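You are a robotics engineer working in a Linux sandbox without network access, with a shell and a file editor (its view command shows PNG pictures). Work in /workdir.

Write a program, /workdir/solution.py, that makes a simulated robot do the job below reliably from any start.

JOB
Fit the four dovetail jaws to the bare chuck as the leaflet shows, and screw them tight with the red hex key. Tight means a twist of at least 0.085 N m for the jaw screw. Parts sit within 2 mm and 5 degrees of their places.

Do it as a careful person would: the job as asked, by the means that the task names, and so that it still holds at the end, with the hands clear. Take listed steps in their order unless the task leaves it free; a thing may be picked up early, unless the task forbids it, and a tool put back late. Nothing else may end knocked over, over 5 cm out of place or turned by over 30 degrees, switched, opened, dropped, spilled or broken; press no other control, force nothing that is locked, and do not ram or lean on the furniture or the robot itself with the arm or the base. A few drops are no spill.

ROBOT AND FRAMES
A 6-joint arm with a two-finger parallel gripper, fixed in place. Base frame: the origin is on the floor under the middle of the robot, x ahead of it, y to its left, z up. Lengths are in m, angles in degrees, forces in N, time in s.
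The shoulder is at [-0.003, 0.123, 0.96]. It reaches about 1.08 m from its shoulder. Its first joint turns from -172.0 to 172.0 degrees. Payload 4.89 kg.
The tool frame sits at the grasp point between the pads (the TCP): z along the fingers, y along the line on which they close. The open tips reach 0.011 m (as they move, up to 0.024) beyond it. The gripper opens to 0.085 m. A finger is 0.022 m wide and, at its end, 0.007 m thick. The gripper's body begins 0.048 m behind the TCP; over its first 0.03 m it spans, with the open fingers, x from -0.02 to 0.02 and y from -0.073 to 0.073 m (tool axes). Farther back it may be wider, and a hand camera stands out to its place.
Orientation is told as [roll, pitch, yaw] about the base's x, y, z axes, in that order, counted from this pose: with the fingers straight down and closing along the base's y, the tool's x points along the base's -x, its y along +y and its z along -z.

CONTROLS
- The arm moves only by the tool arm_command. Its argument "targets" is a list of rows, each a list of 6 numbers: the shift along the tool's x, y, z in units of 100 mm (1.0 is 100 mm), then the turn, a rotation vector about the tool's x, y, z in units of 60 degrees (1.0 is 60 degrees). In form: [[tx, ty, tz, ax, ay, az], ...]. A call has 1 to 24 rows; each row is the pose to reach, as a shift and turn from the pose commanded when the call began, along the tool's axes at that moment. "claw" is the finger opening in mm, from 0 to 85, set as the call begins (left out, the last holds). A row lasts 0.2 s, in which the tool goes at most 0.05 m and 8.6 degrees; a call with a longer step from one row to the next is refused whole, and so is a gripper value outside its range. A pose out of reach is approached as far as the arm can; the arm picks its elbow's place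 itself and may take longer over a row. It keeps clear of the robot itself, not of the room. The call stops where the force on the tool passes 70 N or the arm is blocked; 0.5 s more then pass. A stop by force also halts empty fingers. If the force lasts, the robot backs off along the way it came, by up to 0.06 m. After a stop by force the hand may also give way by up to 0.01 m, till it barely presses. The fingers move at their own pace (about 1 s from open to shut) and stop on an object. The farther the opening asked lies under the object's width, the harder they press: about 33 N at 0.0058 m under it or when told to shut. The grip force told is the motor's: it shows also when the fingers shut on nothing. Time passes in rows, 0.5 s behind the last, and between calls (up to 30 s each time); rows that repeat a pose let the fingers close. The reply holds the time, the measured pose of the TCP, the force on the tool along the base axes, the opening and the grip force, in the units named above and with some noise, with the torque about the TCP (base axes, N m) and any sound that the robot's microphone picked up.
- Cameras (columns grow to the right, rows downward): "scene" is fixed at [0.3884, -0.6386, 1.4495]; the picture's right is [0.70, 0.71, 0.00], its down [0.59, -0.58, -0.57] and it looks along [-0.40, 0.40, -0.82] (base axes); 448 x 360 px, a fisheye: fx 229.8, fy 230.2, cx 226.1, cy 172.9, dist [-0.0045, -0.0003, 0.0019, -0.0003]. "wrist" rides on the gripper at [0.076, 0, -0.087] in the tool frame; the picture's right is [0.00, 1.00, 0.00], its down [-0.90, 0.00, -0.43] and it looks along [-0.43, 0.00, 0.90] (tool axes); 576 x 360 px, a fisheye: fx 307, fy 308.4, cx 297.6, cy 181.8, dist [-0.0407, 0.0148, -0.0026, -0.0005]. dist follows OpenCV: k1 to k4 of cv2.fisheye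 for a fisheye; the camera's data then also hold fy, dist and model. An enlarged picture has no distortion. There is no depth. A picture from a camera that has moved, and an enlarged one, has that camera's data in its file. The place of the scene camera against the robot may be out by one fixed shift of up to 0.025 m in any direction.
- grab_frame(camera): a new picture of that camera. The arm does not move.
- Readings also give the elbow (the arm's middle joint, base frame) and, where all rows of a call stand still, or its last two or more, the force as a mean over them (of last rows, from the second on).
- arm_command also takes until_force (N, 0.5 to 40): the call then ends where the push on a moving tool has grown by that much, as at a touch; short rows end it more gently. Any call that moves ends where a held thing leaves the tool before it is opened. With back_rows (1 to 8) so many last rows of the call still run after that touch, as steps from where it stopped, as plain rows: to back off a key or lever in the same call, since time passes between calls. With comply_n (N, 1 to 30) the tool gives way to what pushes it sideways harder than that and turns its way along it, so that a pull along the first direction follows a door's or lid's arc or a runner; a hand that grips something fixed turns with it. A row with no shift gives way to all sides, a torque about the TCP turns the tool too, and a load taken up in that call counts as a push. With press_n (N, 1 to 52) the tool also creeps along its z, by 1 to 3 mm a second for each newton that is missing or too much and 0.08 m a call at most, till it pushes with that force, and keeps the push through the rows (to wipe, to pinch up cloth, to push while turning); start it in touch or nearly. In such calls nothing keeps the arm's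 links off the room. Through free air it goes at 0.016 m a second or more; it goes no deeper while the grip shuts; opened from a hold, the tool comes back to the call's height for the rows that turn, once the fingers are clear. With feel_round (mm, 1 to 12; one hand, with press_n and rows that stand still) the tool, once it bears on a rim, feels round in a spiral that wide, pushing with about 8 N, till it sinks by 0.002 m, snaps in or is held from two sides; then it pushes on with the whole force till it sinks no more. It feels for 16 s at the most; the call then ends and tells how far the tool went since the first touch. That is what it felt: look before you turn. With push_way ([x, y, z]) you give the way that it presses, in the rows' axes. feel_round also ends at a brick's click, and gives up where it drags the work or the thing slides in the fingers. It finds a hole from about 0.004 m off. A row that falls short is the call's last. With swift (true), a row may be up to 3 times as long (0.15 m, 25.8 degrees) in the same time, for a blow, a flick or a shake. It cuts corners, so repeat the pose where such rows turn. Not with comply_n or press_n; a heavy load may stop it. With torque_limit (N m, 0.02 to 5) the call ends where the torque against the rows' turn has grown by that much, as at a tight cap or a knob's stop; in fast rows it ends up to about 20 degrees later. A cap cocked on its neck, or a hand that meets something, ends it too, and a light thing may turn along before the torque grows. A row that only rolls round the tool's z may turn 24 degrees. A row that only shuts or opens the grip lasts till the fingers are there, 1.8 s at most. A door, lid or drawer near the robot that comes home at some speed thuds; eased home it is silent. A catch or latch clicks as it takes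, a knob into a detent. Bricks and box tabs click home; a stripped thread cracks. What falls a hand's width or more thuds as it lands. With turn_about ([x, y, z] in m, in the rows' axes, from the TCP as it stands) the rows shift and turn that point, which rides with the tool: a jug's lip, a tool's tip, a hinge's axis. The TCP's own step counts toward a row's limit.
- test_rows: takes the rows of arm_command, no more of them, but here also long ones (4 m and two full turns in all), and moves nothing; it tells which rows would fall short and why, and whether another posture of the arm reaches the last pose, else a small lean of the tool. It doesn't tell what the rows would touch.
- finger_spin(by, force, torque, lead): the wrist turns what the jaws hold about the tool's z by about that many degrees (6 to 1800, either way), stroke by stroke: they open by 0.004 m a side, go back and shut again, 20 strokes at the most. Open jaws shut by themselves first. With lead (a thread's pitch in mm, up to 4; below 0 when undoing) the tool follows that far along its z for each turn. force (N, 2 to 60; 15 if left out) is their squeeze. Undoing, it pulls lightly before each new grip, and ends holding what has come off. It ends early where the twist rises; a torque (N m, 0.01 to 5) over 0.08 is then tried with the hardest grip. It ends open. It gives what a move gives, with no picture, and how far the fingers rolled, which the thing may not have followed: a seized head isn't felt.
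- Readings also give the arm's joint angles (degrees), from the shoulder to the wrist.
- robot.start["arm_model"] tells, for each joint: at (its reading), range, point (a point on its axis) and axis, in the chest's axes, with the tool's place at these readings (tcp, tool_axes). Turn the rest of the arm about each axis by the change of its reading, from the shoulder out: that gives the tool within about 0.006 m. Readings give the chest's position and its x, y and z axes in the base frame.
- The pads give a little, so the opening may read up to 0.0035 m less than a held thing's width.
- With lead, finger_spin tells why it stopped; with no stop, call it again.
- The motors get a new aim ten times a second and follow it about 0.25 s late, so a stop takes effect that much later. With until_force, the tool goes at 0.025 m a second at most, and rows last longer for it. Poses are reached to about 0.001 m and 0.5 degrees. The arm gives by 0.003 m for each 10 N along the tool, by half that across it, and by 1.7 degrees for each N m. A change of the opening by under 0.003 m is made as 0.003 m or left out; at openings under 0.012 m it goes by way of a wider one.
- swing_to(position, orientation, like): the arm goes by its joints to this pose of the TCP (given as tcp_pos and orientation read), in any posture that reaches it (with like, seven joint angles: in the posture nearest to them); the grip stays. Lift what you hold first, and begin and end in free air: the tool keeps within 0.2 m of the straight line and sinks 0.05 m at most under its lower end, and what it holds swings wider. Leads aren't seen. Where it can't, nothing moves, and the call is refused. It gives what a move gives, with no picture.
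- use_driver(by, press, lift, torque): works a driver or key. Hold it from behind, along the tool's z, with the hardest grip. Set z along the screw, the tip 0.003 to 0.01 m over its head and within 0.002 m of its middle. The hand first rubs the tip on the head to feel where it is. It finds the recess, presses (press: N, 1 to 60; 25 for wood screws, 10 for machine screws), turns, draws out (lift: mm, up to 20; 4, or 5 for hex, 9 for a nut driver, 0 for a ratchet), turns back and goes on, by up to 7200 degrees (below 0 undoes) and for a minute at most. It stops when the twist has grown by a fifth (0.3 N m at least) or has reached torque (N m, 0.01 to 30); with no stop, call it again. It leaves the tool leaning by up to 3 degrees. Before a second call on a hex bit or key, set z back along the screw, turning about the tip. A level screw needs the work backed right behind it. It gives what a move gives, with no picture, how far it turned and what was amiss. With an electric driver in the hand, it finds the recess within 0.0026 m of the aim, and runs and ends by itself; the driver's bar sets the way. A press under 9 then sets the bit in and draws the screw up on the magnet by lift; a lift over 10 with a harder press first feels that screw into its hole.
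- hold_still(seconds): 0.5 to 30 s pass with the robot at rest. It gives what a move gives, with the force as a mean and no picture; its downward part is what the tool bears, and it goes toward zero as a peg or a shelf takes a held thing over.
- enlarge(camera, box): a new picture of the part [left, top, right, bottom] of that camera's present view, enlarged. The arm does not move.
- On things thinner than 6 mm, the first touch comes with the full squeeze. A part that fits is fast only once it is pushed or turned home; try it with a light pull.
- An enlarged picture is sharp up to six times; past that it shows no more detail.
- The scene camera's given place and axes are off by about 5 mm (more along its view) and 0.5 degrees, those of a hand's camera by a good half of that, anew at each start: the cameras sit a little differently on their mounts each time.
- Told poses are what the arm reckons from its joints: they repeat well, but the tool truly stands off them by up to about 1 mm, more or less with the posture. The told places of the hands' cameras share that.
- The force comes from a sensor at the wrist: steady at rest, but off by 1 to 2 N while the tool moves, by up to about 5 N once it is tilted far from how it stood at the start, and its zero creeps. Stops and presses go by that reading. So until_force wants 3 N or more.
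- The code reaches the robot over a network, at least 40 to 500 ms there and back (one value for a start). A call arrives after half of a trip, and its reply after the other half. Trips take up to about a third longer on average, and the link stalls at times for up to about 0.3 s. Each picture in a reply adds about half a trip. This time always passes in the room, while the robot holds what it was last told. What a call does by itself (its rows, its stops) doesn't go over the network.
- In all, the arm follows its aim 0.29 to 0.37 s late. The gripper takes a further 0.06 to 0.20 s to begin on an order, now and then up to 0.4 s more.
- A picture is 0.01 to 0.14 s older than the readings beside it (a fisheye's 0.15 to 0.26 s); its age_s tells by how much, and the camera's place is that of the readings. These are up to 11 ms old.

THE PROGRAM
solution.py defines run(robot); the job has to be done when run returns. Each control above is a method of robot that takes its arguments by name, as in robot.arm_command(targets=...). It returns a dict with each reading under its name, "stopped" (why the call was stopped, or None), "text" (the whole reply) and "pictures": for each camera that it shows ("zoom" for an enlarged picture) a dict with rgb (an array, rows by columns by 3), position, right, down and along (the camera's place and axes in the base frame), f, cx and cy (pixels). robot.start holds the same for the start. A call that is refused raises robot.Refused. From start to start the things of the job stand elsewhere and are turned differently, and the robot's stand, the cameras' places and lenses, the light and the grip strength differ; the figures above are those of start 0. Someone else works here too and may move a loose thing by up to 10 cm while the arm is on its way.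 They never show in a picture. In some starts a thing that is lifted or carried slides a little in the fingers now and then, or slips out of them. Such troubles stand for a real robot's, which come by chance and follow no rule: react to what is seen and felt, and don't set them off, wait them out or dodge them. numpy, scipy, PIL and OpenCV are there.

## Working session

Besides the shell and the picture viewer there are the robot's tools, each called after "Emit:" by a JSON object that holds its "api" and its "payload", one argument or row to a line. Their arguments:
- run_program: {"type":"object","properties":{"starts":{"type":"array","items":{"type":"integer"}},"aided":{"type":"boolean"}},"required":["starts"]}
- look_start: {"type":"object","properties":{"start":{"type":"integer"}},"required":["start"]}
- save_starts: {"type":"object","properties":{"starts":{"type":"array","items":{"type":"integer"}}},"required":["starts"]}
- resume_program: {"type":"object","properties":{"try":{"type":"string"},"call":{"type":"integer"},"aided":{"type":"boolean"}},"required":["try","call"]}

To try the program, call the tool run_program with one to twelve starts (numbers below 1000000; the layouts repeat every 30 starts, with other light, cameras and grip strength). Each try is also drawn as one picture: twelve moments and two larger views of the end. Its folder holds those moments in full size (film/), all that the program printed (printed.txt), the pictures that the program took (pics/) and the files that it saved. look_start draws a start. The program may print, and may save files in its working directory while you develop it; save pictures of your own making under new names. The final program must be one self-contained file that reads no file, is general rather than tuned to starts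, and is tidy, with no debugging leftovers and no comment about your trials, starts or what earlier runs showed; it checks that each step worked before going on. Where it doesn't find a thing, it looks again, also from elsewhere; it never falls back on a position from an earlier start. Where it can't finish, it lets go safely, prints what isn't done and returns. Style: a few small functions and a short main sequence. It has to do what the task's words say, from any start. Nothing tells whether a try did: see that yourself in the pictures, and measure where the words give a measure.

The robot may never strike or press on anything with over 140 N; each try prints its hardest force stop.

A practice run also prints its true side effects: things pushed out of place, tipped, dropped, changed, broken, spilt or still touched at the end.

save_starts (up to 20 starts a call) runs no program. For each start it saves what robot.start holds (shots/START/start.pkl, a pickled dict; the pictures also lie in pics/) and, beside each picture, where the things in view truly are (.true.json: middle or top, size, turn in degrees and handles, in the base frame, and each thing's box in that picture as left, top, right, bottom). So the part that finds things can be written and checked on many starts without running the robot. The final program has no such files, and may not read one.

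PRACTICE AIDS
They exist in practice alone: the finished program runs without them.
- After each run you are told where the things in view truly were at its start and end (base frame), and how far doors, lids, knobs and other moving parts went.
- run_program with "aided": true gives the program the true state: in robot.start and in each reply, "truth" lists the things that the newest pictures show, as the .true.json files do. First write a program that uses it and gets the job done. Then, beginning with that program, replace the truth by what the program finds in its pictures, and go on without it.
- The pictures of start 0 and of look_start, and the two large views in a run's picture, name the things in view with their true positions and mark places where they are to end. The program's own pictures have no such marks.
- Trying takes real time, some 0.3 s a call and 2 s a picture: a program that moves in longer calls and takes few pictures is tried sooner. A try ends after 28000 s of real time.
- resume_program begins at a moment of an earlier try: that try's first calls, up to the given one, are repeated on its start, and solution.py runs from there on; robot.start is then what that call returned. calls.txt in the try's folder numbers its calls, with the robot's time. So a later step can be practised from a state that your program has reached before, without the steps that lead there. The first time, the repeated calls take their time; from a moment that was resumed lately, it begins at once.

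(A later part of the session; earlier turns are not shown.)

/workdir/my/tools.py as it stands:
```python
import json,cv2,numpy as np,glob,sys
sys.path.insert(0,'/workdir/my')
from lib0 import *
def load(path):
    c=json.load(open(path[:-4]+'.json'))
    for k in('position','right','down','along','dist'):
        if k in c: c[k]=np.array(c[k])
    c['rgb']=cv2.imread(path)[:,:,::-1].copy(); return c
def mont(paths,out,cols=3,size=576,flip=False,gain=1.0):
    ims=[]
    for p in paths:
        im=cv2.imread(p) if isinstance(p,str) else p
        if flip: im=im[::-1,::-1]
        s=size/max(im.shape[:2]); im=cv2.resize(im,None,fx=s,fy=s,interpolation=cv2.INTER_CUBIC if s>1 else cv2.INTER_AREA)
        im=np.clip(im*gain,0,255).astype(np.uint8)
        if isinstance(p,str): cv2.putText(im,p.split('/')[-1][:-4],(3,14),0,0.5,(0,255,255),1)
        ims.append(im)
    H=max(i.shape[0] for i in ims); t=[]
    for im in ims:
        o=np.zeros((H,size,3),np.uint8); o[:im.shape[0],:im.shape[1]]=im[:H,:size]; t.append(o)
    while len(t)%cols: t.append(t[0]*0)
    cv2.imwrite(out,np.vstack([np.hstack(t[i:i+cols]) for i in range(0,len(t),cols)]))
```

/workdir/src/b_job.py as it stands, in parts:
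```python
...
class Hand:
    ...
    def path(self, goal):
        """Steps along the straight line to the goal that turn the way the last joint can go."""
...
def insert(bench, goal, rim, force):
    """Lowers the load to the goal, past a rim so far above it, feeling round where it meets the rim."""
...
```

```bash
cd /workdir; sed -n 270,530p src/b_job.py
```

```text
    chuck, share, hand.camera_error = refine(views, SLIDES, chuck, (5, 5, 0, 0, 0, 3, 3, 3, 4, 0.4, 0.4, 0.4),
                                             (9, 6, 4, 2.5, 1.5, 1, 0.8))
    dbg("calibrate", share, chuck, hand.camera_error)  #D
    if share < 0.55:
        raise Mishap("the chuck could not be measured")
    return chuck


class Seat:
    """A jaw's place on the chuck, and how far the work on it has come."""

    def __init__(self, name, place):
        self.name, self.place, self.jaw = name, place, None
        self.tried = self.screwed = self.stalled = self.tight = False

    def screw(self, height=0.021):
        """The screw's pose with its top at this height over the jaw's foot."""
        return self.jaw @ pose(0.039, 0, height)


class Bench:
    """What stands round the chuck. Its frame lies on the bench under the chuck; the rack's lies at the
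    mouth of the key's hole, with y along the rack."""

    def __init__(self, hand, chuck):
        self.hand, self.frame = hand, raised(chuck, BENCH_Z - SLIDE_Z)
        self.seats = [Seat(name, chuck @ pose(z=-0.003, yaw=yaw))
                      for name, yaw in (("right", -90), ("left", 90), ("far", 0), ("near", 180))]
        self.things, self.failed_grasps, self.vacated, self.rack, self.pulled = [], [], [], None, np.zeros(3)
        self.left, self.leaflet = 0.2, (0, 0.2)
        self.measure_limits(self.overview())

    def overview(self, x=0.0, y=0.03):
        self.travel(self.frame @ pose(x, y, 0.36) @ DOWN)
        if self.hand.width < 80:
            self.hand.grip(85)
        return self.hand.look()

    def measure_limits(self, view):
        """Finds the bench's edge by the wall, and the foot of the leaflet."""
        grid = square(0.34, 0.004)
        x, y = grid[:, 0, 0], grid[0, :, 1]
        colours = view.colours(placed(self.frame, grid))
        across = np.median(colours[abs(x) < 0.16], 0)
        self.left = y[(norm(across - gaussian_filter1d(across, 4, axis=0), axis=1) * (y > 0.12)).argmax()] - 0.004
        wood = abs(colours @ GREY - np.median(across @ GREY)) < 0.25
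        feet = x[np.cumsum(wood[:, abs(y) < 0.1] - 0.2, 0).argmax(0)]
        self.leaflet = theilslopes(feet, y[abs(y) < 0.1])[:2]
        dbg("limits", self.left, self.leaflet)  #D

    def bushes(self):
        return [self.rack @ pose(0, 0.0535 + 0.046 * index, 0.013, yaw=90) for index in (3, 2, 1, 0)]

    def guesses(self, view, part):
        """Where an overview suggests that things of this part stand."""
        if part is SCREW:
            return self.bushes() if self.rack is not None else []
        if part is KEY:
            matches = spot(view, raised(self.frame, KEY_Z - BENCH_Z), 0.33, HANDLE, RED, turned(pose(), range(0, 180, 6)), 2)
        else:
            matches = spot(view, self.frame @ pose(-0.04, 0.04), 0.3, part.mark, GREY,
                           turned(pose(-0.0325), range(0, 360, 15)), 10)
        return [guess for score, guess in matches if score > 0.5 and self.on_bench(placed(guess, part.mark.middle))
                and norm(placed(inv(self.frame) @ guess, part.mark.middle)[:2]) > 0.05]

    def on_bench(self, point):
        x, y, _ = placed(inv(self.frame), point)
        return x < np.polyval(self.leaflet, y) + 0.03 and -0.26 < y < self.left

    def known(self):
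        """The loose things that have been found, and the screws that are set."""
        return self.things + [Thing(SCREW, seat.screw()) for seat in self.seats if seat.screwed]

    def is_new(self, thing):
        """Whether it is neither a known thing nor a piece of one."""
        apart = min(0.02, 0.6 * thing.part.solid.size)
        return all(norm((middle(thing) - middle(other))[:2]) > apart if other.part is thing.part else
                   cdist([middle(thing)], placed(other.pose, other.part.solid.samples[:, 0])).min() > 0.0045
                   for other in self.known())

    def found(self, part):
        return [thing for thing in self.things if thing.part is part]

    def missing(self, part):
        loose = 1 if part is KEY else sum(seat.jaw is None if part is JAW else not seat.screwed for seat in self.seats)
        return loose > len(self.found(part))

    def search(self, view, part):
        """Adds the things of this part that an overview shows."""
        for guess in (Thing(part, place) for place in self.guesses(view, part)):
            if self.missing(part) and self.is_new(guess):
                thing = read(self.hand.look_at(guess), guess, 0.015, range(0, 360, 6) if part is JAW else range(-12, 13, 6))
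                if thing and self.is_new(thing) and any(abs(placed(inv(self.frame), middle(thing))[:2]) > PLATE):
                    self.add(thing)

    def leads(self, views, part, plane, half, blind):
        """Where the overviews show, on a plane, something like a fallen thing of this part that no known thing explains,
        best first. Blind is a ball to leave out. Each lead is a few points on the line of sight."""
        places = part.tumbles[::len(part.tumbles) // 40]
        matches = [(score, placed(guess, part.mark.middle), view.pose[:3, 3]) for view in views
                   for score, guess in spot(view, plane, half, part.mark, part.colour, places, 25) if score > 0.4]
        explained = [blind]
        for _, point, eye in sorted(matches, key=lambda match: -match[0]):
            balls = explained + [(placed(thing.pose, thing.part.mark.middle), thing.part.mark.size / 2) for thing in self.known()]
            if self.on_bench(point) and all(norm(np.cross(unit(point - eye), centre - eye)) > radius for centre, radius in balls):
                explained.append((point, 0.008 + part.mark.size / 3))
                yield np.linspace(point, point + 0.03 * (eye - point) / (eye - point)[2], 3)

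    def hunt(self, views, part):
        """Looks closely at each lead. A doubtful find counts only if there is no better and no grasp has failed on it."""
        low = self.leads(views, part, self.frame @ pose(-0.04, 0, 0.008), 0.28, (placed(self.frame, (0, 0, 0.06)), 0.05))
        high = self.leads(views, part, self.frame @ pose(z=0.091), 0.048, (placed(self.frame, (0, 0, 0.09)), 0.025))
        doubtful = []
        for points in itertools.chain(*(itertools.islice(leads, count)
                                        for leads, count in ((low, 3), (high, 4 * (part is SCREW)), (low, 17)))):
            likeness, place, share = study(self.close_views(points[1], 0.03 + 0.8 * part.mark.size), points, part)
            height = part.solid.lowest(place) - BENCH_Z
            thing = Thing(part, raised(place, max(0, -height)))
            on_chuck = part is SCREW and share > 0.65 and 0.075 < height < 0.092
            if (on_chuck or share > 0.48 and -0.005 < height < 0.04) and self.is_new(thing):
                if likeness > part.likeness[1]:
                    dbg("hunt", part.name)  #D
                    self.add(thing)
                elif min(likeness, share) > 0.55 and all(gap(place, failed) > 0.03 for failed in self.failed_grasps):
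                    doubtful.append((likeness + share, thing))
            if not self.missing(part):
                return
        if doubtful:
            dbg("hunt", "doubtful", max(doubtful, key=lambda find: find[0])[1].pose)  #D
            self.add(max(doubtful, key=lambda find: find[0])[1])

    def close_views(self, point, half):
        """Pictures of a point from the three sides where the least stands in the way."""
        def hindrance(tool):
            sight = np.linspace(point, placed(tool, CAMERA), 12)[1:]
            return (abs(posture(tool).twist) > 165) - self.clearance(sight, 0.3 * norm(sight - point, axis=1))

        tools = [self.inward(pose(*point, yaw=heading(point) + turn) @ DOWN, 0.92) for turn in range(-150, 151, 60)]
        tools = sorted(tools, key=hindrance)[:3]
        views = []
        for tool in sorted(tools, key=lambda tool: posture(tool).twist):
            self.travel(tool)
            views.append(self.hand.look(point, half))
        return views

    def add(self, thing):
        if thing.part is KEY and upright(thing.pose) and (self.rack is None or gap(self.rack, thing.pose) > 0.015):
            self.rack = thing.pose @ pose(z=RACK_Z - KEY_Z, yaw=180 * (thing.pose[:3, 1] @ self.frame[:3, 0] > 0))
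        self.things.append(thing)

    def survey(self, wanted):
        """Looks from more and more places until the key, the loose jaws and the wanted part are all found."""
        self.things, views, parts = [], [], (KEY, JAW, SCREW)[:2 + (wanted is SCREW)]
        for place in ((0, 0.03), (-0.18, 0.03), (-0.1, 0.14), (0, -0.12), (-0.2, -0.1)):
            if any(map(self.missing, parts)):
                views.append(self.overview(*place))
                for part in filter(self.missing, parts):
                    self.search(views[-1], part)
                if wanted is SCREW and self.missing(SCREW):
                    views.append(self.hand.look(self.frame[:3, 3], 0.11))
        for part in filter(self.missing, parts):
            self.hunt(views, part)

    def find_hole(self):
        """Measures where the key's hole is; a key in the hand hangs just over it."""
        tools = [raised(self.rack, 0.136) @ grasp.pose for grasp in KEY.grasps]
        self.travel(min(tools, key=lambda tool: abs(posture(tool).twist)))
        score, hole = spot(self.hand.look(self.rack[:3, 3], 0.025), self.rack, 0.012, KEY_HOLE, DARK, [pose()])[0]
        dbg("key hole", score, inv(self.rack) @ hole)  #D
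        if score > 0.6:
            self.rack = hole

    def clearance(self, centres, radii, but=None):
        """The least distance of some balls from the wall, the leaflet and all that stands on the bench."""
        x, y, z = placed(inv(self.frame), centres).T
        gaps = [self.left + 0.02 - y, np.polyval(self.leaflet, y) + 0.36 * z - x,
                np.maximum(y + 0.25, z - 0.045), np.maximum(y + 0.27, z - 0.08),
                np.max([abs(x) - PLATE[0], abs(y) - PLATE[1], z - 0.0075], 0)]
        gaps += [np.maximum(np.hypot(x, y) - radius, z - top) for radius, top in ((0.052, 0.0865), (0.031, 0.103))]
        if self.rack is not None:
            x, y, z = placed(inv(self.rack), centres).T
            top = 0.013 if any(seat.jaw is None for seat in self.seats) else -0.001
            gaps.append(np.max([abs(x) - 0.032, abs(y - 0.1) - 0.122, z - top], 0))
        gaps += [cdist(centres, placed(thing.pose, thing.part.solid.samples[::4, 0])).min(1)
                 for thing in self.known() if thing is not but]
        return np.min(np.array(gaps) - radii)

    def awkwardness(self, tool, opening, but=None):
        """0 for a pose with room to spare, growing as it nears a limit; infinite past one."""
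        arm, balls = posture(tool), hand_balls(opening)
        centres, radii = np.vstack([placed(tool, balls[:, :3]), arm.joints]), np.append(balls[:, 3], [0.06] * 3)
        ways = tool, raised(tool, 0.05), raised(tool, 0.11), raised(tool @ pose(z=-LOOK), 0.02)
        stretches = np.array([posture(way).stretch for way in ways])
        spare = min(STRETCH[1] - max(stretches - (0, 0, 0.005, 0.005)), min(stretches) - STRETCH[0])
        if spare < 0 or abs(arm.twist) > 160 or min(centres[:, 2] - radii) < BENCH_Z - 0.0005:
            return np.inf
        room = min(self.clearance(centres - back * tool[:3, 2], radii, but) for back in (0, LOOK / 4, LOOK))
        if room < 0:
            return np.inf
        return 10 * max(0, 1 - room / 0.015) ** 2 + 5 * max(0, 1 - spare / 0.015) ** 2 + abs(arm.twist) / 300

    def inward(self, tool, height):
        """The nearest place above this pose where the hand, pointing straight down, can turn freely."""
        x, y, z = placed(inv(self.frame), tool[:3, 3])
        x, y = min(x, np.polyval(self.leaflet, y) - 0.07), min(y, self.left - 0.1)
        result = tipped(tool, 180)
        result[:3, 3] = placed(self.frame, (x, y, max(z, height - BENCH_Z)))
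        result[:2, 3] *= min(1, 0.9 / norm(result[:2, 3]))
        return result

    def carry_low(self, goal):
        """Takes a jaw towards the goal without rising, as far as the way is free; tells whether that is all the way."""
        start, end = self.inward(self.hand.pose, 0), self.inward(goal, 0)
        way = np.linspace(start[:3, 3], (*end[:2, 3], start[2, 3]), 30)
        free = list(itertools.takewhile(lambda point: self.clearance(point[None], 0.047) > 0, way))
        if free and gap(self.hand.pose, goal) > 0.02:
            end[:3, 3] = free[-1]
            for stop in (start, end):
                if distance(self.hand.pose, stop) > 0.008:
                    self.hand.move(stop, 0.02)
        return len(free) == len(way)

    def travel(self, goal, **options):
        """Goes up, across above all that stands on the bench, and down to the goal."""
        hand, part = self.hand, self.hand.load and self.hand.load.part
        if part is JAW and self.carry_low(goal):
            return hand.move(goal)
        height = max(0.905, 0.861 + norm(placed(hand.load.pose, part.solid.corners), axis=1).max() if part else 0)
        here, there = (raised(end, np.clip(height - end[2, 3], 0, 0.1)) for end in (hand.pose, goal))
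        for stop in (here, self.inward(here, height), self.inward(there, height), there):
            if min(distance(here, there), distance(stop, hand.pose), distance(stop, goal)) > 0.008:
                hand.move(stop, 0.02)
        hand.move(goal, **options)


# ---------------------------------------------------------------- picking and placing

def suits(grasp, goal):
    return grasp.direct and abs(posture(goal @ grasp.pose).twist) < 150


def choose(bench, part, goal):
    """The easiest way to take a thing of the part to the goal: its cost, the thing, the thing's pose and the grasp."""
    plans = []
    for thing in bench.found(part):
        for place, grasp in grasps(thing):
            failures = sum(distance(place @ grasp.pose, failed) < 0.012 for failed in bench.failed_grasps)
            cost = bench.awkwardness(place @ grasp.pose, grasp.opening, thing) + grasp.cost
            on_chuck = place[2, 3] > SLIDE_Z
            plans.append((cost + 3 * (not suits(grasp, goal)) + 2 * failures - 60 * on_chuck, thing, place, grasp))
    return min(plans, key=lambda plan: plan[0], default=(np.inf, None, None, None))


def last_look(bench, thing):
    """The exact pose of an upright thing under the hand; a look from the side shows how the key leans."""
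    hand = bench.hand
    view = hand.look_at(thing)
    seen = read(view, thing, 0.012)
    if seen is None:
        raise Mishap(f"the {thing.part.name} is not where it was")
    if thing.part is not KEY:
```

```bash
cd /workdir; sed -n 455,560p runs/044_start121/calls.txt | cut -c1-200; cat my/pw.py; ls runs/044_start121
```

```text
455 956.7 s arm_command
456 957.8 s arm_command
457 959.0 s arm_command
458 960.5 s arm_command
459 961.6 s arm_command
460 1010.2 s use_driver
461 1011.4 s arm_command
462 1015.9 s arm_command
463 1017.1 s arm_command
464 1017.3 s enlarge
465 1019.0 s arm_command
466 1020.1 s arm_command
467 1021.3 s arm_command
468 1022.5 s arm_command
469 1024.1 s arm_command
470 1025.3 s arm_command
471 1076.5 s use_driver
472 1077.6 s arm_command
473 1082.2 s arm_command
474 1083.4 s arm_command
475 1083.5 s enlarge
476 1087.2 s arm_command
477 1088.6 s arm_command
478 1088.8 s enlarge
479 1090.1 s arm_command
480 1090.2 s enlarge
481 1091.9 s arm_command
482 1093.7 s arm_command
483 1094.9 s arm_command
484 1096.1 s arm_command
485 1097.3 s arm_command
486 1098.4 s arm_command
487 1100.7 s arm_command
488 1102.3 s arm_command
489 1104.1 s arm_command
490 1105.7 s arm_command
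491 1107.0 s arm_command
492 1108.2 s arm_command
493 1109.4 s arm_command
494 1109.5 s enlarge
495 1112.4 s arm_command
496 1112.6 s enlarge
497 1115.6 s arm_command
498 1116.8 s arm_command
499 1117.9 s arm_command
500 1119.1 s arm_command
501 1121.3 s arm_command
502 1122.8 s arm_command
503 1124.4 s arm_command
504 1124.6 s enlarge
505 1128.1 s arm_command
506 1131.3 s arm_command
507 1131.4 s enlarge
508 1136.7 s arm_command
509 1138.1 s arm_command
510 1138.2 s enlarge
511 1139.5 s arm_command
512 1139.7 s enlarge
513 1143.1 s arm_command
514 1144.3 s arm_command
515 1145.5 s arm_command
516 1145.6 s enlarge
517 1148.9 s arm_command
518 1150.1 s arm_command
519 1151.2 s arm_command
520 1151.4 s enlarge
521 1154.7 s arm_command
522 1155.9 s arm_command
523 1157.0 s arm_command
524 1158.4 s arm_command
525 1158.5 s enlarge
526 1159.8 s arm_command
527 1160.0 s enlarge
528 1163.2 s arm_command
529 1164.3 s arm_command
530 1165.5 s arm_command
531 1165.7 s enlarge
532 1168.9 s arm_command
533 1170.0 s arm_command
534 1171.2 s arm_command
535 1171.4 s enlarge
536 1174.7 s arm_command
537 1175.8 s arm_command
538 1176.9 s arm_command
539 1178.1 s arm_command
540 1178.3 s enlarge
541 1179.6 s arm_command
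542 1179.7 s enlarge
543 1182.9 s arm_command
544 1184.0 s arm_command
545 1185.3 s arm_command
546 1188.4 s arm_command
547 1190.4 s arm_command
548 1190.6 s grab_frame
549 1191.3 s enlarge
550 1193.5 s arm_command
551 1193.6 s grab_frame
552 1194.4 s enlarge
553 1194.7 s enlarge
554 1196.6 s arm_command
555 1196.8 s grab_frame
556 1197.6 s enlarge
557 1197.9 s enlarge
558 1200.4 s arm_command
559 1200.6 s grab_frame
560 1201.3 s enlarge
# pw.py cols size run:a-b,c   (picture numbers as in pics/)
import sys,os,glob
sys.path.insert(0,'/workdir/my')
from tools import *
cols,size=int(sys.argv[1]),int(sys.argv[2]); ims=[]
for spec in sys.argv[3:]:
    r,cs=spec.split(':')
    m={int(os.path.basename(p).split('_')[0]):p for p in glob.glob(f'/workdir/runs/{r}/pics/*.png')}
    for c in cs.split(','):
        a,b=(c.split('-')*2)[:2] if '-' in c else (c,c)
        for k in sorted(m):
            if int(a)<=k<=int(b):
                im=cv2.imread(m[k]); im=np.clip(im*(110/max(60,im.mean())),0,255).astype(np.uint8); cv2.putText(im,f"{r.split('start')[-1]}:{k}",(4,26),0,0.9,(0,255,255),2); ims.append(im)
mont(ims,'/workdir/my/v.png',cols=cols,size=size)
calls.txt
film
film.png
pics
printed.txt
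solution.py
```

```bash
cd /workdir; python3 my/pw.py 6 256 044_start121:464-542
```

```text
(no output)
```

View /workdir/my/v.png

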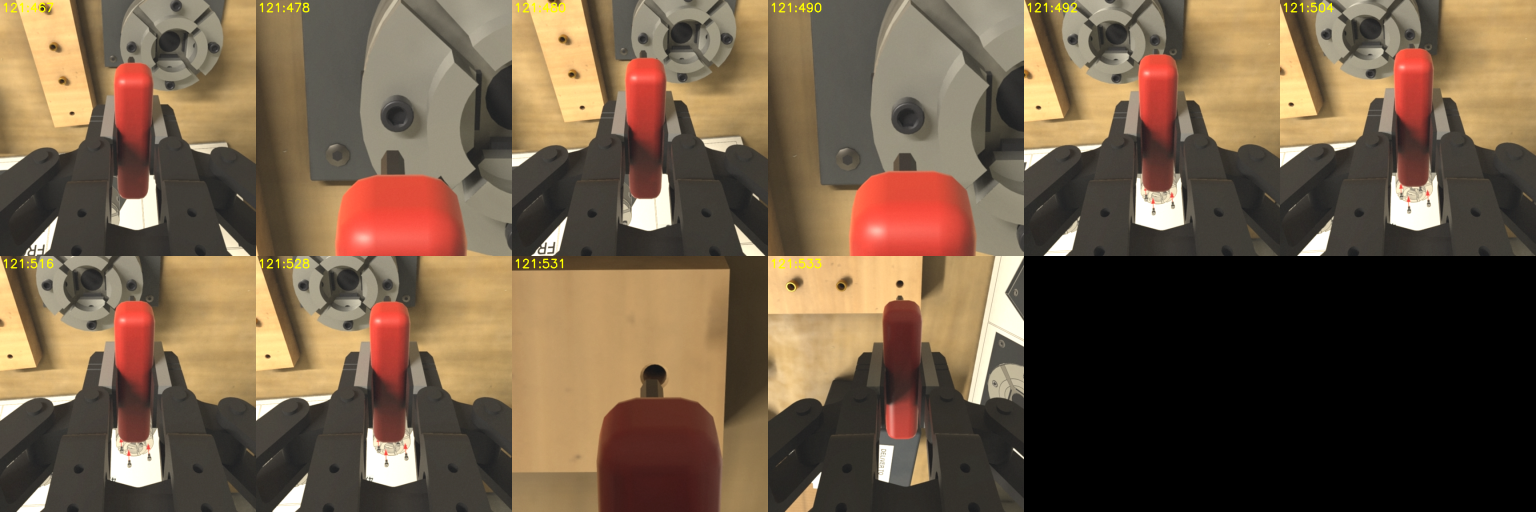

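```bash
cd /workdir; cat > my/pc.py <<'E'
# pc.py cols size run:a-b,c   (call numbers as in calls.txt)
import sys,os,glob
sys.path.insert(0,'/workdir/my')
from tools import *
cols,size=int(sys.argv[1]),int(sys.argv[2]); ims=[]
for spec in sys.argv[3:]:
    r,cs=spec.split(':')
    files=sorted((p for p in glob.glob(f'/workdir/runs/{r}/pics/*.png') if int(os.path.basename(p).split('_')[0])>0),key=lambda p:int(os.path.basename(p).split('_')[0]))
    calls=[int(l.split()[0]) for l in open(f'/workdir/runs/{r}/calls.txt') if l.split()[-1] in('enlarge','grab_frame')]
    print(len(files),len(calls))
    m=dict(zip(calls,files))
    for c in cs.split(','):
        a,b=(c.split('-')*2)[:2] if '-' in c else (c,c)
        for k in sorted(m):
            if int(a)<=k<=int(b):
                im=cv2.imread(m[k]); im=np.clip(im*(110/max(60,im.mean())),0,255).astype(np.uint8); cv2.putText(im,f"{r.split('start')[-1]}:{k}",(4,26),0,0.9,(0,255,255),2); ims.append(im)
mont(ims,'/workdir/my/v.png',cols=cols,size=size)
E
ls runs/044_start121/pics | head -8; ls runs/044_start121/pics | wc -l; python3 my/pc.py 6 256 044_start121:475-549
```

```text
000_scene.json
000_scene.png
000_wrist.json
000_wrist.png
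001_wrist.json
001_wrist.png
003_wrist.json
003_wrist.png
888
442 442
```

View /workdir/my/v.png

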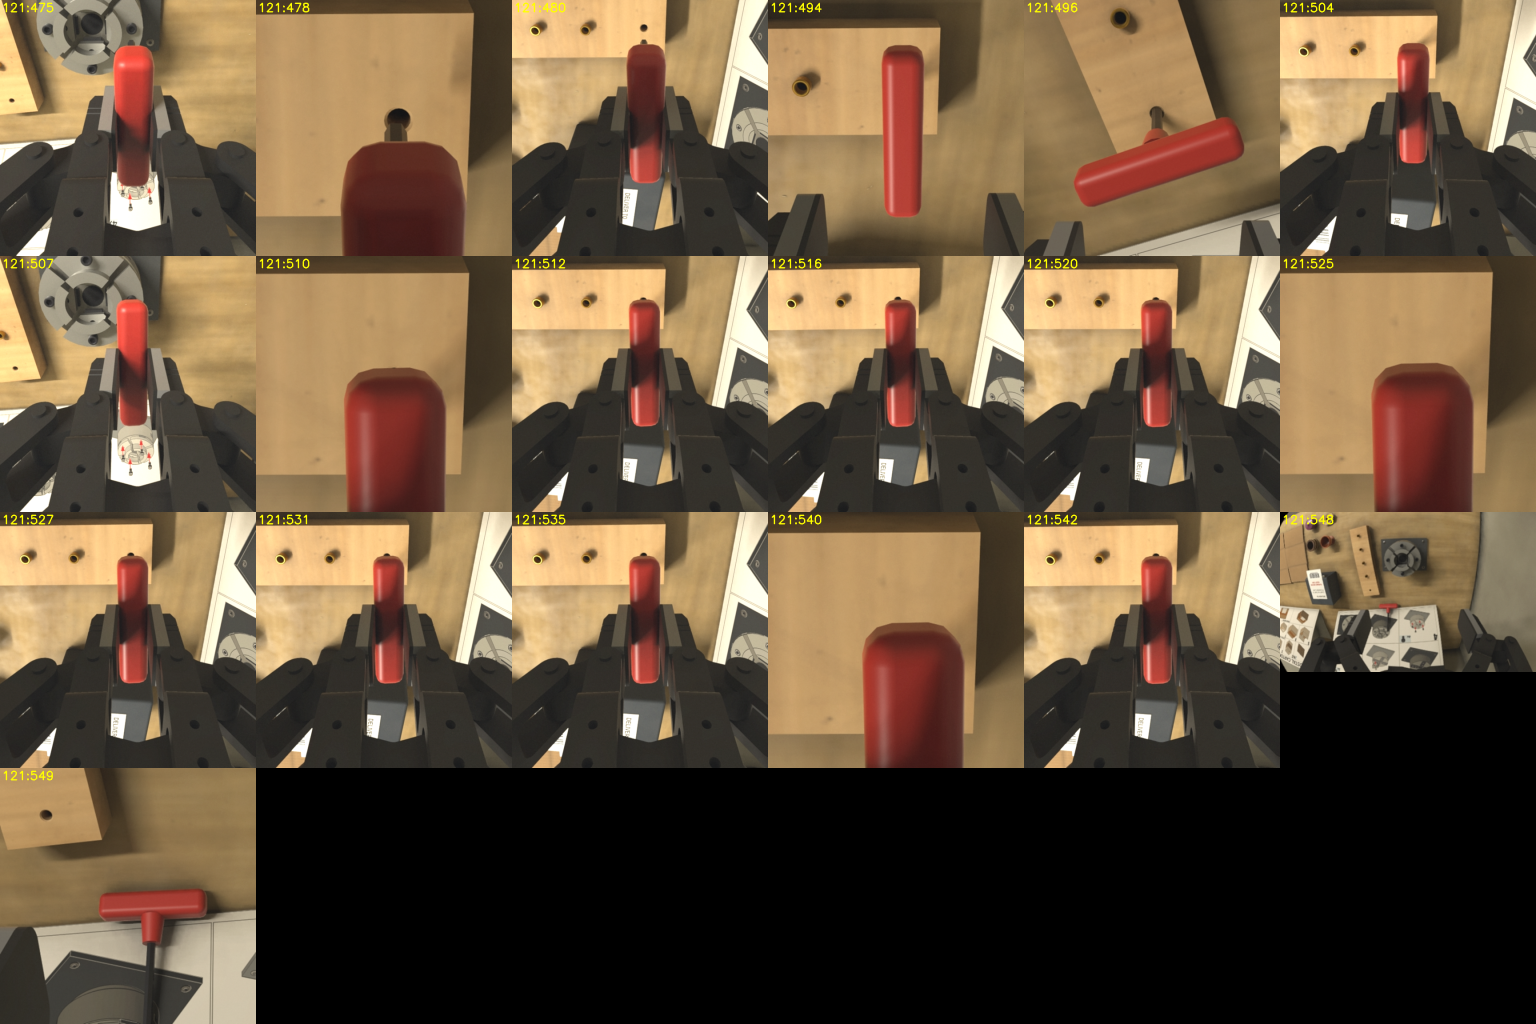

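```bash
cd /workdir; python3 - <<'E'
calls=[l.split() for l in open('runs/044_start121/calls.txt')]
print(' '.join((c[0]+('g' if c[-1]=='grab_frame' else '')) for c in calls if c[-1] in('enlarge','grab_frame') and int(c[0])>545))
E
```

```text
548g 549 551g 552 553 555g 556 557 559g 560 562g 563 564 566 568 571 574 576 578 581 592 604g 606g 607 608 610g 611 612 614g 616g 617 618 620 622 624 627 640 651g 653g 654 655 657g 658 660g 662g 663 664 666 668 670 673 686 697g 699g 700 701 703g 704 705 707g 709g 710 711 713 715 717 720 733 744g 746g 747 748 750g 751 752 754g 756g 757 758 760 762 764 767 777 788g 790g 791 792 794g 795 796 798g 800g 801 802 804 806 808 811 824 834g 836g 837 838 840g 841 842 844g 846g 847 848 850 852 854 857 870 882g 884g 885 886 888g 889 890 892g 894g 895 896 898 900 902 905 918 929g 931g 932 933 935g 936 937 939g 941g 942 943 945 947 949 952 963 974g 976g 977 978 980g 981 982 984g 986g 987 988 990 992 994 997 1010 1021g 1023g 1024 1025 1027g 1028 1029 1031g 1033g 1034 1035 1037 1039 1041 1044 1057 1064g 1066g 1067 1068 1070g 1071 1072 1074g 1076g 1077 1078 1080 1082 1084 1087 1100 1111g 1113g 1114 1115 1117g 1118 1119 1121g 1123g 1124 1125 1127 1129 1131 1134 1147 1158g 1160g 1161 1162 1164g 1165 1166 1168g 1170g 1171 1172 1174 1176 1178 1181 1194 1205g 1207g 1208 1209 1211g 1212 1213 1215g 1217g 1218 1219 1221 1223 1225 1228 1241 1252g 1254g 1255 1256 1258g 1259 1260 1262g 1264g 1265 1266 1268 1270 1272 1275 1288 1299g 1301g 1302 1303 1305g 1306 1307 1309g 1311g 1312 1313 1315 1317 1319 1322 1335 1346g 1348g 1349 1350 1352g 1353 1354 1356g 1358g 1359 1360 1362 1364 1366 1369 1382 1392g 1394g 1395 1396 1398g 1399 1400 1402g 1404g 1405 1406 1408 1410 1412 1415 1427
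```

```bash
cd /workdir; python3 my/pc.py 10 160 044_start121:550-720
```

```text
442 442
```

View /workdir/my/v.png

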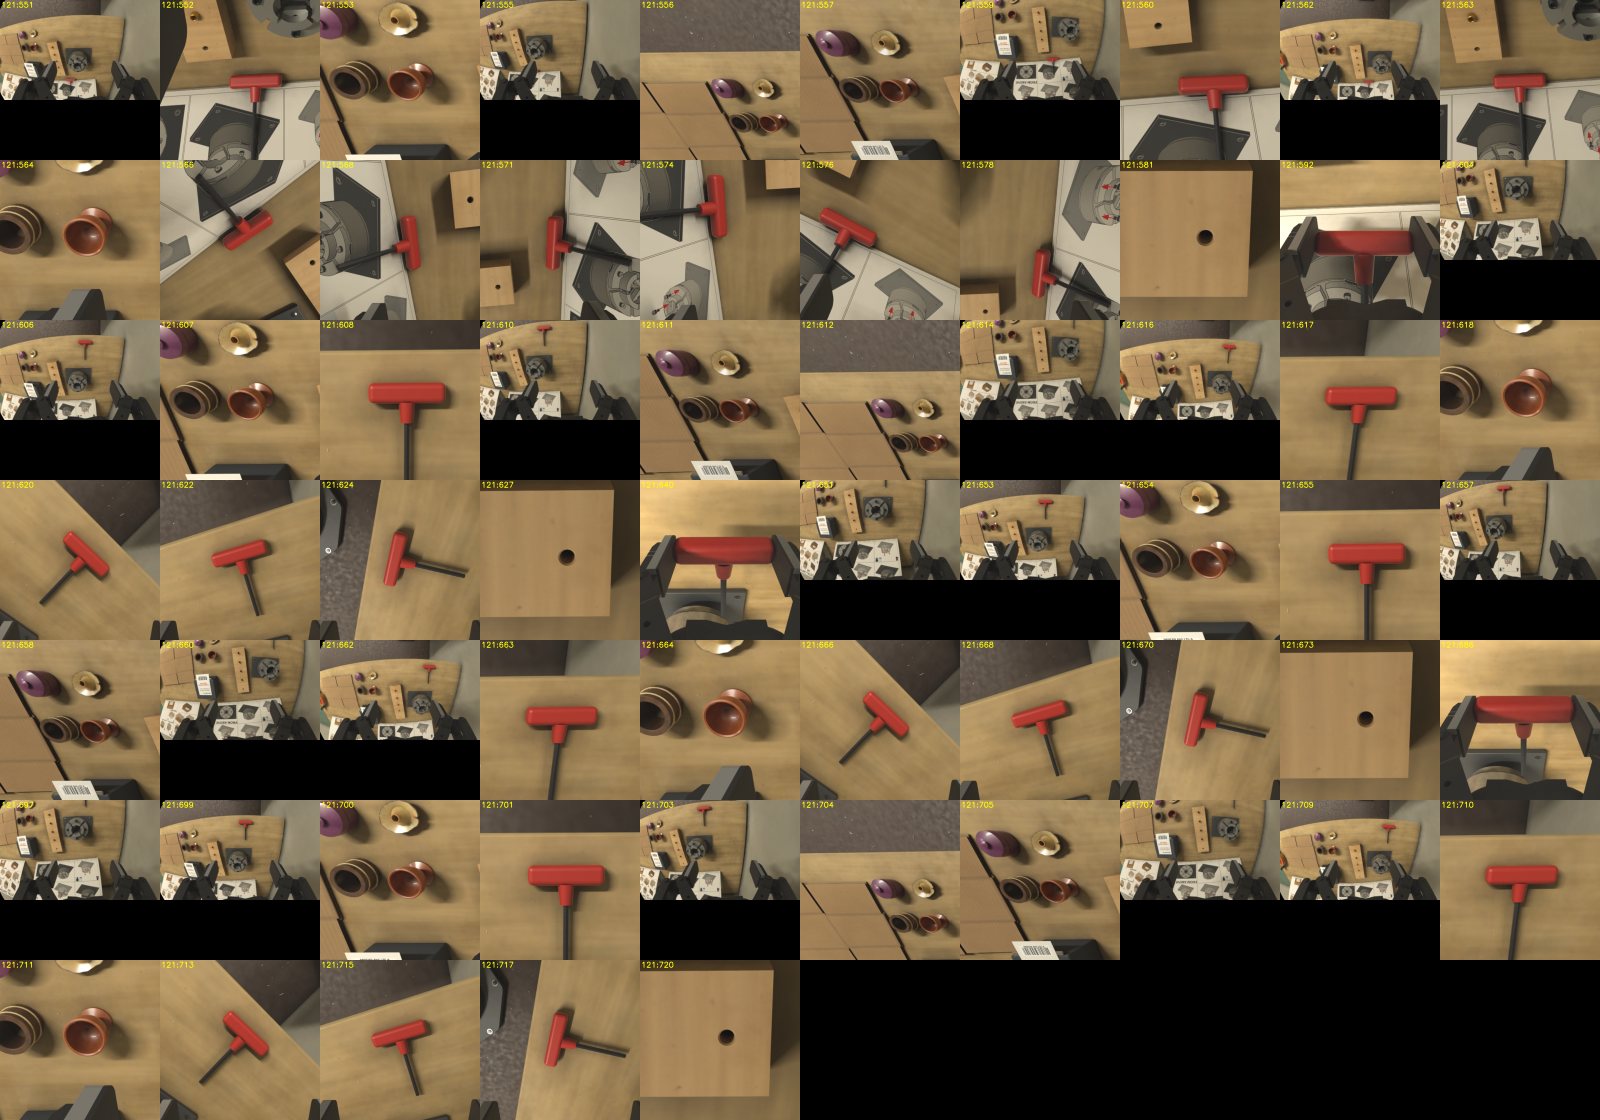

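```bash
cd /workdir; sed -n 1,75p src/a_vision.py; ls my; ls shots | tr '\n' ' '; cat mk.sh final.sh
```

```text
"""Fits the four dovetail jaws to the chuck, sets their screws and tightens them with the red hex key.

Everything is found by fitting the parts' shapes to pictures of the wrist camera. Each step is a check and an action,
repeated until the check passes. Poses are 4 x 4 matrices in the base frame; lengths are in m and angles in degrees.
"""
import contextlib
import itertools
from collections import namedtuple

import cv2
import numpy as np
from numpy.linalg import inv, norm
from scipy.ndimage import gaussian_filter1d
from scipy.optimize import least_squares
from scipy.spatial.distance import cdist
from scipy.spatial.transform import Rotation
from scipy.stats import theilslopes

MM = 0.001
BENCH_Z, RACK_Z, SLIDE_Z, KEY_Z = 0.740, 0.770, 0.818, 0.850   # heights of top faces
PLATE = (0.056, 0.076)                           # half the size of the chuck's base plate
CAMERA = (0.076, 0, -0.087)                      # in the tool frame
DOWN = np.diag([-1.0, 1, -1, 1])                 # fingers straight down
LOOK = 0.09                                      # a last look is taken from this far back
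LEAN = 50                                        # the hand leans this far at most
STRETCH = (0.18, 0.812)                          # from shoulder to wrist, with the elbow folded and straight
TWIST = 0.15                                     # N m, safely above the 0.085 asked for
Posture = namedtuple("Posture", "swing twist stretch joints")
Fit = namedtuple("Fit", "pose share camera_error")
Grasp = namedtuple("Grasp", "pose opening width cost direct")
Part = namedtuple("Part", "name solid mark colour outline likeness sags tumbles grasps pinches")
Thing = namedtuple("Thing", "part pose")


class Mishap(Exception):
    """A step did not go as it should."""


class Defeat(Exception):
    """Trying again is of no use."""


# ---------------------------------------------------------------- geometry

def pose(x=0.0, y=0.0, z=0.0, roll=0.0, pitch=0.0, yaw=0.0):
    result = np.eye(4)
    result[:3, :3] = Rotation.from_euler("xyz", [roll, pitch, yaw], degrees=True).as_matrix()
    result[:3, 3] = x, y, z
    return result


def placed(frame, points):
    return np.asarray(points) @ frame[:3, :3].T + frame[:3, 3]


def raised(frame, height):
    return pose(z=height) @ frame


def unit(vectors):
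    return vectors / norm(vectors, axis=-1, keepdims=True)


def heading(vector):
    return np.degrees(np.arctan2(vector[1], vector[0]))


def tilt(frame):
    return np.degrees(np.arccos(np.clip(frame[2, 2], -1, 1)))


def tipped(frame, angle):
    """The frame, turned about its origin until it has this tilt."""
    axes = pose(*frame[:3, 3], yaw=heading(frame[:, 2]))
    return axes @ pose(pitch=angle - tilt(frame)) @ inv(axes) @ frame
cal.pkl
cal2.py
collect.py
collect_drop.py
dg.py
drop.py
e1.py
e2.py
ed.py
fallen.pkl
geo1.py
geo2.py
geo3.py
lg.py
lib0.py
mkcal.py
mkresume.py
mkstate.py
mont0.png
mont1.png
monts.png
nofind.py
o3.py
off.py
pc.py
poses.pkl
probe.py
probe86.py
pv.py
pw.py
resume.py
show.py
stop.py
t1.py
t10.py
t11.py
t12.py
t13.py
t14.py
t15.py
t16.py
t17.py
t18.py
t19.py
t2.py
t20.py
t21.py
t22.py
t23.py
t24.py
t25.py
t26.py
t27.py
t28.py
t29.py
t3.py
t30.py
t31.py
t32.py
t33.py
t34.py
t35.py
t36.py
t37.py
t38.py
t39.py
t4.py
t40.py
t41.py
t42.py
t43.py
t44.py
t45.py
t46.py
t47.py
t48.py
t49.py
t5.py
t50.py
t51.py
t52.py
t53.py
t54.py
t55.py
t56.py
t57.py
t58.pkl
t58.py
t59.py
t6.py
t7.py
t8.py
t9.py
test_drop.py
test_screws.py
tools.py
v.png
v2.png
v3.png
x.npy
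0 1 10 11 12 13 14 15 16 17 18 19 2 20 21 22 23 24 25 26 27 28 29 3 4 5 50 51 52 53 54 55 56 57 58 6 7 8 86 9 #!/bin/bash
cd /workdir; cat src/a_vision.py src/b_job.py src/z_debug.py $1 > solution.py; python3 -c "import ast;ast.parse(open('solution.py').read())"
#!/bin/bash
cd /workdir; cat src/a_vision.py src/b_job.py | grep -v '#D$' > solution.py; python3 -c "import ast;ast.parse(open('solution.py').read())"
```

Emit:
{"api": "save_starts", "payload": {
  "starts": [121]
}}

```text
shots/121: start.pkl, pics/000_scene.true.json, pics/000_wrist.true.json
```

```bash
cd /workdir; sed -n 75,420p src/a_vision.py
```

```text
    return axes @ pose(pitch=angle - tilt(frame)) @ inv(axes) @ frame


def wrapped(angle, period=360):
    return (angle + period / 2) % period - period / 2


def gap(a, b):
    return norm(a[:2, 3] - b[:2, 3])


def distance(a, b):
    """How far apart two poses are, at the worst of a few points 0.05 m from the origin."""
    points = np.vstack([np.zeros(3), 0.05 * np.eye(3)])
    return norm(placed(a, points) - placed(b, points), axis=1).max()


def square(half, step):
    """A flat grid of points round the origin."""
    ticks = np.arange(-round(half / step), round(half / step) + 1) * step
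    return np.stack(np.meshgrid(ticks, ticks, [0.0], indexing="ij"), -1)[:, :, 0]


# ---------------------------------------------------------------- shapes

class Solid:
    """A shape made of lofts, each a row of convex rings of corners (mm). It keeps its triangles
    and points along its edges, with each edge's direction and the normals of its two faces."""

    def __init__(self, *lofts, spacing=1.5):
        triangles, samples = [], []
        for loft in lofts:
            corners = np.reshape(loft, (-1, 3)) * MM
            rings = np.arange(len(corners)).reshape(len(loft), -1)
            walls = [[a[i - 1], a[i], b[i], b[i - 1]] for a, b in zip(rings, rings[1:]) for i in range(len(a))]
            normals = {}
            for face in [rings[0][::-1], rings[-1], *walls]:
                normal = unit(np.cross(corners[face], np.roll(corners[face], -1, 0)).sum(0))
                normals.update({edge: normal for edge in zip(face, np.roll(face, -1))})
                triangles += [corners[[face[0], *pair]] for pair in zip(face[1:], face[2:])]
            for a, b in (edge for edge in normals if edge[0] < edge[1]):
                way = corners[b] - corners[a]
                count = max(1, round(norm(way) / MM / spacing))
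                samples += [(corners[a] + way * (i + 0.5) / count, unit(way), normals[a, b], normals[b, a]) for i in range(count)]
        self.triangles, self.samples = np.array(triangles), np.array(samples)
        self.corners = np.unique(self.triangles.reshape(-1, 3), axis=0)
        self.middle, self.size = (self.corners.min(0) + self.corners.max(0)) / 2, np.ptp(self.corners, axis=0).max()

    def lowest(self, place):
        return placed(place, self.corners)[:, 2].min()

    def edges(self, eye, creases):
        """The edge points in sight from the eye, their directions, and the way across them and outward."""
        points, ways, left, right = np.moveaxis(self.samples, 1, 0)
        facing = np.sign(np.sum(left * (eye - points), 1))
        shown = (facing * np.sum(right * (eye - points), 1) < 0) | creases & (np.sum(left * right, 1) < 0.7)
        points, ways = points[shown], (ways * facing[:, None])[shown]
        weights = (points - eye) @ inv(self.triangles - eye + 1e-9 * np.eye(3))
        covered = ((weights > 1e-6).all(2) & (weights.sum(2) > 1.002)).any(0)
        shown = ~covered & (norm(np.cross(ways, unit(eye - points)), axis=1) > 0.3)
        return points[shown], ways[shown], unit(np.cross(ways, eye - points))[shown]

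    def shadow(self, place, sight, step, size):
        """Its silhouette on a square grid in the plane z = 0, seen along that line of sight."""
        points = placed(place, self.triangles)
        flat = (points - points[..., 2:] * sight / sight[2])[..., 1::-1] / step + size // 2
        picture = np.zeros((size, size), np.uint8)
        for triangle in np.int32(flat * 16):
            cv2.fillConvexPoly(picture, triangle, 1, shift=4)
        return picture


def ring(radius, z, x=0.0, angles=range(0, 360, 20)):
    return [(x + radius * np.cos(a), radius * np.sin(a), z) for a in np.radians(angles)]


def prism(corners, bottom, top):
    return [[(x, y, z) for x, y, *_ in corners] for z in (bottom, top)]


def handle_loft():
    """A bar of 71 x 16 x 16 mm with rounded edges."""
    corners = np.array(ring(1, 0, 0, [quarter + angle for quarter in range(0, 360, 90) for angle in (1, 30, 60, 89)]))[:, :2]
    return [[(side * (31.3 + 4.2 * np.sin(bend)), y, z - 8) for y, z in 3.6 * np.sign(corners) + 4.2 * np.cos(bend) * corners]
            for side in (-1, 1) for bend in np.radians((0, 30, 60, 85)[::side])]


# A jaw's origin lies under it, on the axis of the chuck that it is fitted to; x points outward.
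# The origins of the chuck, a screw and the key lie in the middle of their tops.
SLIDES = Solid(*(placed(pose(yaw=yaw), loft) for yaw in (0, 90, 180, 270) for loft in (
    prism([(13, -9), (46, -9), (46, 9), (13, 9)], -5, 0), [ring(2.7, 0.05, 39, range(0, 360, 45))])), [ring(11, -5)], spacing=3)
SPAN = np.linspace(-43, 43, 9)
JAW_SHAPE = Solid(prism(ring(47.1, 0, 2.8, SPAN) + ring(17, 0, 2.8, (43, -43)), 3, 11.5),
                  *(prism([(19, 9.5 * side), (47.6, 9.5 * side), (38, 27.6 * side)], 0, 3) for side in (1, -1)),
                  np.swapaxes([ring(radius, z, 2.8, SPAN)
                               for radius, z in ((22.6, 11.5), (27.2, 11.5), (27.6, 27.5), (18.3, 27.5))], 0, 1),
                  *([ring(radius, z, x, range(0, 360, 30))]
                    for radius, z, x in ((3.25, 11.55, 39), (3.7, 2.95, 39), (3.7, 2.95, 25))))
SCREW_SHAPE = Solid([ring(radius, z)
                     for radius, z in ((2.4, -18), (2.95, -17.3), (2.95, -6), (4.85, -6), (4.85, -0.6), (4.3, 0))], spacing=1)
KEY_SHAPE = Solid(handle_loft(), [ring(5.1, -38), ring(8, -16)], prism(ring(2.8, 0, 0, range(30, 390, 60)), -106, -38))
HANDLE = Solid(handle_loft(), [ring(5.1, -38), ring(8, -16)])
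KEY_HOLE = Solid([ring(3.2, 0)])


# ---------------------------------------------------------------- seeing

# Weights on the logarithms of red, green and blue.
DARK, GREY, BLACK, RED = np.array([(-0.33, -0.34, -0.33), (-1, 0, 1), (-1.5, 0, 0.8), (1, -1, 0)])


def fingertip(opening):
    """How far the fingers reach beyond the TCP at this opening, both in mm."""
    return np.interp(opening, (20, 40, 65, 85), (24.3, 22.5, 17.8, 11))


class View:
    """A picture of the wrist camera; error is how the camera truly sits on its mount."""

    def __init__(self, picture, tool, opening, error):
        self.lens, self.tool, self.opening = picture, tool, opening
        self.image = np.log(cv2.GaussianBlur(picture["rgb"].astype(np.float32), (0, 0), 0.8) + 10)
        self.mount(error)

    def mount(self, error):
        self.pose = self.tool @ pose(*CAMERA) @ error
        told = np.transpose([self.lens[key] for key in ("right", "down", "along")])
        self.pose[:3, :3] = self.pose[:3, :3] @ self.tool[:3, :3].T @ told

    def unhidden(self, points):
        """Which of these points lie in the picture and not behind the hand."""
        u, v = pixels(self.lens, placed(inv(self.pose), points))
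        height, width = self.image.shape[:2]
        x, y, z = np.moveaxis(placed(inv(self.tool), points) - CAMERA, -1, 0) / MM
        x, z = np.maximum(-x, 1e-3), np.maximum(z, 1e-3)
        enters, leaves = 63 / x, np.minimum(np.minimum(88 / x, (88.7 + fingertip(self.opening)) / z), 1)
        hidden = (enters < leaves) & (abs(y) * leaves > self.opening / 2 + 0.6) | (z < 0.8 * x) & (abs(y) > 0.1 * x)
        return (u > 0) & (u < width - 1) & (v > 0) & (v < height - 1) & ~hidden

    def colours(self, points):
        """Log colours at a 2-D array of points."""
        u, v = pixels(self.lens, placed(inv(self.pose), points))
        return cv2.remap(self.image, np.float32(u), np.float32(v), cv2.INTER_LINEAR, None, cv2.BORDER_REPLICATE)


def pixels(lens, points):
    x, y, z = np.moveaxis(points, -1, 0)
    scale = 1 / np.maximum(z, 1e-6)
    if lens.get("model") == "fisheye":
        radius = np.hypot(x, y) + 1e-9
        angle = np.arctan2(radius, z)
        scale = angle * np.polyval([*lens["dist"][::-1], 1], angle ** 2) / radius
    return lens["cx"] + lens["f"] * x * scale, lens["cy"] + lens.get("fy", lens["f"]) * y * scale


def spot(view, frame, half, solid, colour, places, count=1):
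    """Slides a solid's silhouettes, in each of these places, over the frame's plane.
    Gives the best matches as (correlation, pose)."""
    step, sight = solid.size / (40 if half < 0.1 else 22), -placed(inv(frame), view.pose[:3, 3])
    grid, size, scores = square(half + solid.size, step), 2 * round(solid.size / step) + 1, []
    image, seen = np.float32(view.colours(placed(frame, grid)) @ colour), np.float32(view.unhidden(placed(frame, grid)))
    for place in places:
        inside = solid.shadow(place, sight, step, size)
        mask = np.float32(cv2.distanceTransform(1 - inside, cv2.DIST_L2, 3) < size / 12)
        mask /= mask.sum()
        share = np.sum(mask * inside)
        mean, power, cover, match = (cv2.filter2D(layer, -1, np.float32(kernel)) for layer, kernel in (
            (image, mask), (image ** 2, mask), (seen, mask), (image, mask * (inside - share) / np.sqrt(share - share ** 2))))
        scores.append(match / np.sqrt(abs(power - mean ** 2) + 0.06 ** 2) * (cover > 0.8))
    best, found = np.max(scores, 0) * (abs(grid).max(2) < half), []
    for _ in range(count):
        at = np.unravel_index(best.argmax(), best.shape)
        found.append((best[at], frame @ pose(*grid[at]) @ places[np.argmax([score[at] for score in scores])]))
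        best[norm(grid - grid[at], axis=-1) < solid.size / 2] = 0
    return found


def turned(place, angles):
    return [pose(yaw=angle) @ place for angle in angles]


def trace(view, thing, solid, colour, reach):
    """Searches across a solid's edges. Gives their points and directions, the camera's rays to the
    edges found, and how many were looked for. With a colour, only the silhouette counts."""
    points, ways, normals = solid.edges(placed(inv(thing), view.pose[:3, 3]), colour is None)
    across = np.arange(-reach, reach, 0.05 * MM)
    lines = placed(thing, points[:, None] + across[:, None] * normals[:, None])
    slope = gaussian_filter1d(view.colours(lines), 2.5, axis=1, order=1) * 8
    strength = norm(slope @ np.transpose([DARK, 1.5 * GREY, RED]), axis=2) if colour is None else -slope @ colour
    at = (strength * np.exp(-0.5 * (across / reach) ** 2)).argmax(1)
    seen = view.unhidden(placed(thing, points))
    good = seen & (strength.max(1) > 0.04)
    return points[good], ways[good], placed(inv(view.pose), lines[np.arange(len(at)), at][good]), seen.sum()


def refine(views, solid, guess, slack, reaches=None, axes=np.eye(4), colour=None):
    """Fits a solid to the pictures. Slack: how far it may be off along the axes (mm) and about them and,
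    with six more, the camera. Gives the pose, the share of its edges that were found and the camera's error."""
    slack = np.pad(slack, (0, 12 - len(slack))) * np.tile([MM, MM, MM, 1, 1, 1], 2)
    pivot = pose(*placed(guess, solid.middle) - axes[:3, 3]) @ axes

    def state(free):
        values = slack.copy()
        values[slack > 0] *= free
        error = pose(*values[6:])
        for view in views if slack[6] else ():
            view.mount(error)
        return pivot @ pose(*values[:6]) @ inv(pivot) @ guess, error

    def misses(free):
        thing, result = state(free)[0], []
        for view, (points, ways, rays, _) in zip(views, found):
            camera = inv(thing) @ view.pose
            result.append(np.sum((points - camera[:3, 3]) * unit(np.cross(rays @ camera[:3, :3].T, ways)), 1) / MM)
        return np.concatenate(result)

    free = np.zeros(np.count_nonzero(slack))
    for reach in reaches or (4, 3, 2, 1.3, 0.8)[2 * (solid.size < 0.03):]:
        thing = state(free)[0]
        found = [trace(view, thing, solid, colour, reach * MM) for view in views]
        free = least_squares(lambda f: np.append(reach / 2 * np.arctan(misses(f) * 2 / reach), f), free, xtol=1e-3, ftol=1e-3).x
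    thing, error = state(free)
    return Fit(thing, np.sum(abs(misses(free)) < 0.35) / max(10, sum(result[3] for result in found)), error)


def blade_evidence(view, key):
    """How well the outline of the key's blade runs round something dark in the picture."""
    points, _, normals = KEY_SHAPE.edges(placed(inv(key), view.pose[:3, 3]), False)
    inside, outside = view.colours(placed(key, [points - 0.3 * MM * normals, points + 0.3 * MM * normals]))
    return np.sum(np.sqrt(np.clip((inside - outside) @ DARK, 0, 1)) - 0.27, where=points[:, 2] < -0.04)


def follow_blade(view, key):
    """Swings a held key about its handle, as it can swing between the pads, until its blade covers the one in the picture."""
    for span in (2.5, 0.6):
        handle = refine([view], HANDLE, key, (1, 0.5, 3), (2, 1.3, 0.8), axes=view.tool).pose @ pose(z=-0.008)
        swings = [handle @ pose(pitch=angle) @ pose(z=0.008) for angle in sorted(np.arange(-span, span, 0.1), key=abs)]
        key = max(swings, key=lambda swing: blade_evidence(view, swing))
    return key


def tumbles(solid, tilts, spins):
    """Poses with the solid's middle at the origin, tilted every way and spun about its own axis."""
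    return [pose(pitch=tilt, yaw=yaw) @ pose(yaw=spin) @ pose(*-solid.middle) for tilt in tilts for spin in spins
            for yaw in np.linspace(0, 360, round(22 * np.sin(np.radians(tilt))) + 1, endpoint=False)]


def sighting(views, point, half, part, places):
    """Matches a part's silhouettes near a point in each view. Gives the mean correlation and where the sights cross."""
    matches = [spot(view, pose(*point), half, part.mark, part.colour, places)[0] for view in views]
    eyes = np.array([view.pose[:3, 3] for view in views])
    sights = unit(np.array([placed(match, part.mark.middle) for _, match in matches]) - eyes)
    across = np.eye(3) - sights[:, :, None] * sights[:, None]
    return np.mean([score for score, _ in matches]), np.linalg.solve(across.sum(0), np.einsum("nij,nj->i", across, eyes))


def study(views, points, part):
    """Fits a part that may lie any way near one of the points to views from several sides.
    Gives the best correlation of its silhouettes, its pose and the share of its edges that were found."""
    size, some = part.mark.size, part.tumbles[::len(part.tumbles) // 50]
    _, point = max((sighting(views, point, 0.008 + size / 4, part, some) for point in points), key=lambda match: match[0])
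    _, point = sighting(views, point, size / 4, part, some)
    ranked = sorted(((*sighting(views, point, size / 6, part, [place]), place) for place in part.tumbles),
                    key=lambda match: -match[0])
    reaches = (6, 4, 3, 2, 1.3, 0.8, 0.8)[2 * (size < 0.03):]
    fits = [refine(views, part.solid, pose(*centre) @ place, (5, 5, 5, 15, 15, 15), reaches, colour=part.outline)
            for _, centre, place in ranked[:12]]
    place, share, _ = max(fits, key=lambda fit: (part.solid.lowest(fit.pose) > BENCH_Z - 0.005, fit.share))
    dbg("study", part.name, ranked[0][0], point, share, place, tilt(place), part.solid.lowest(place))  #D
    return ranked[0][0], place, share
```

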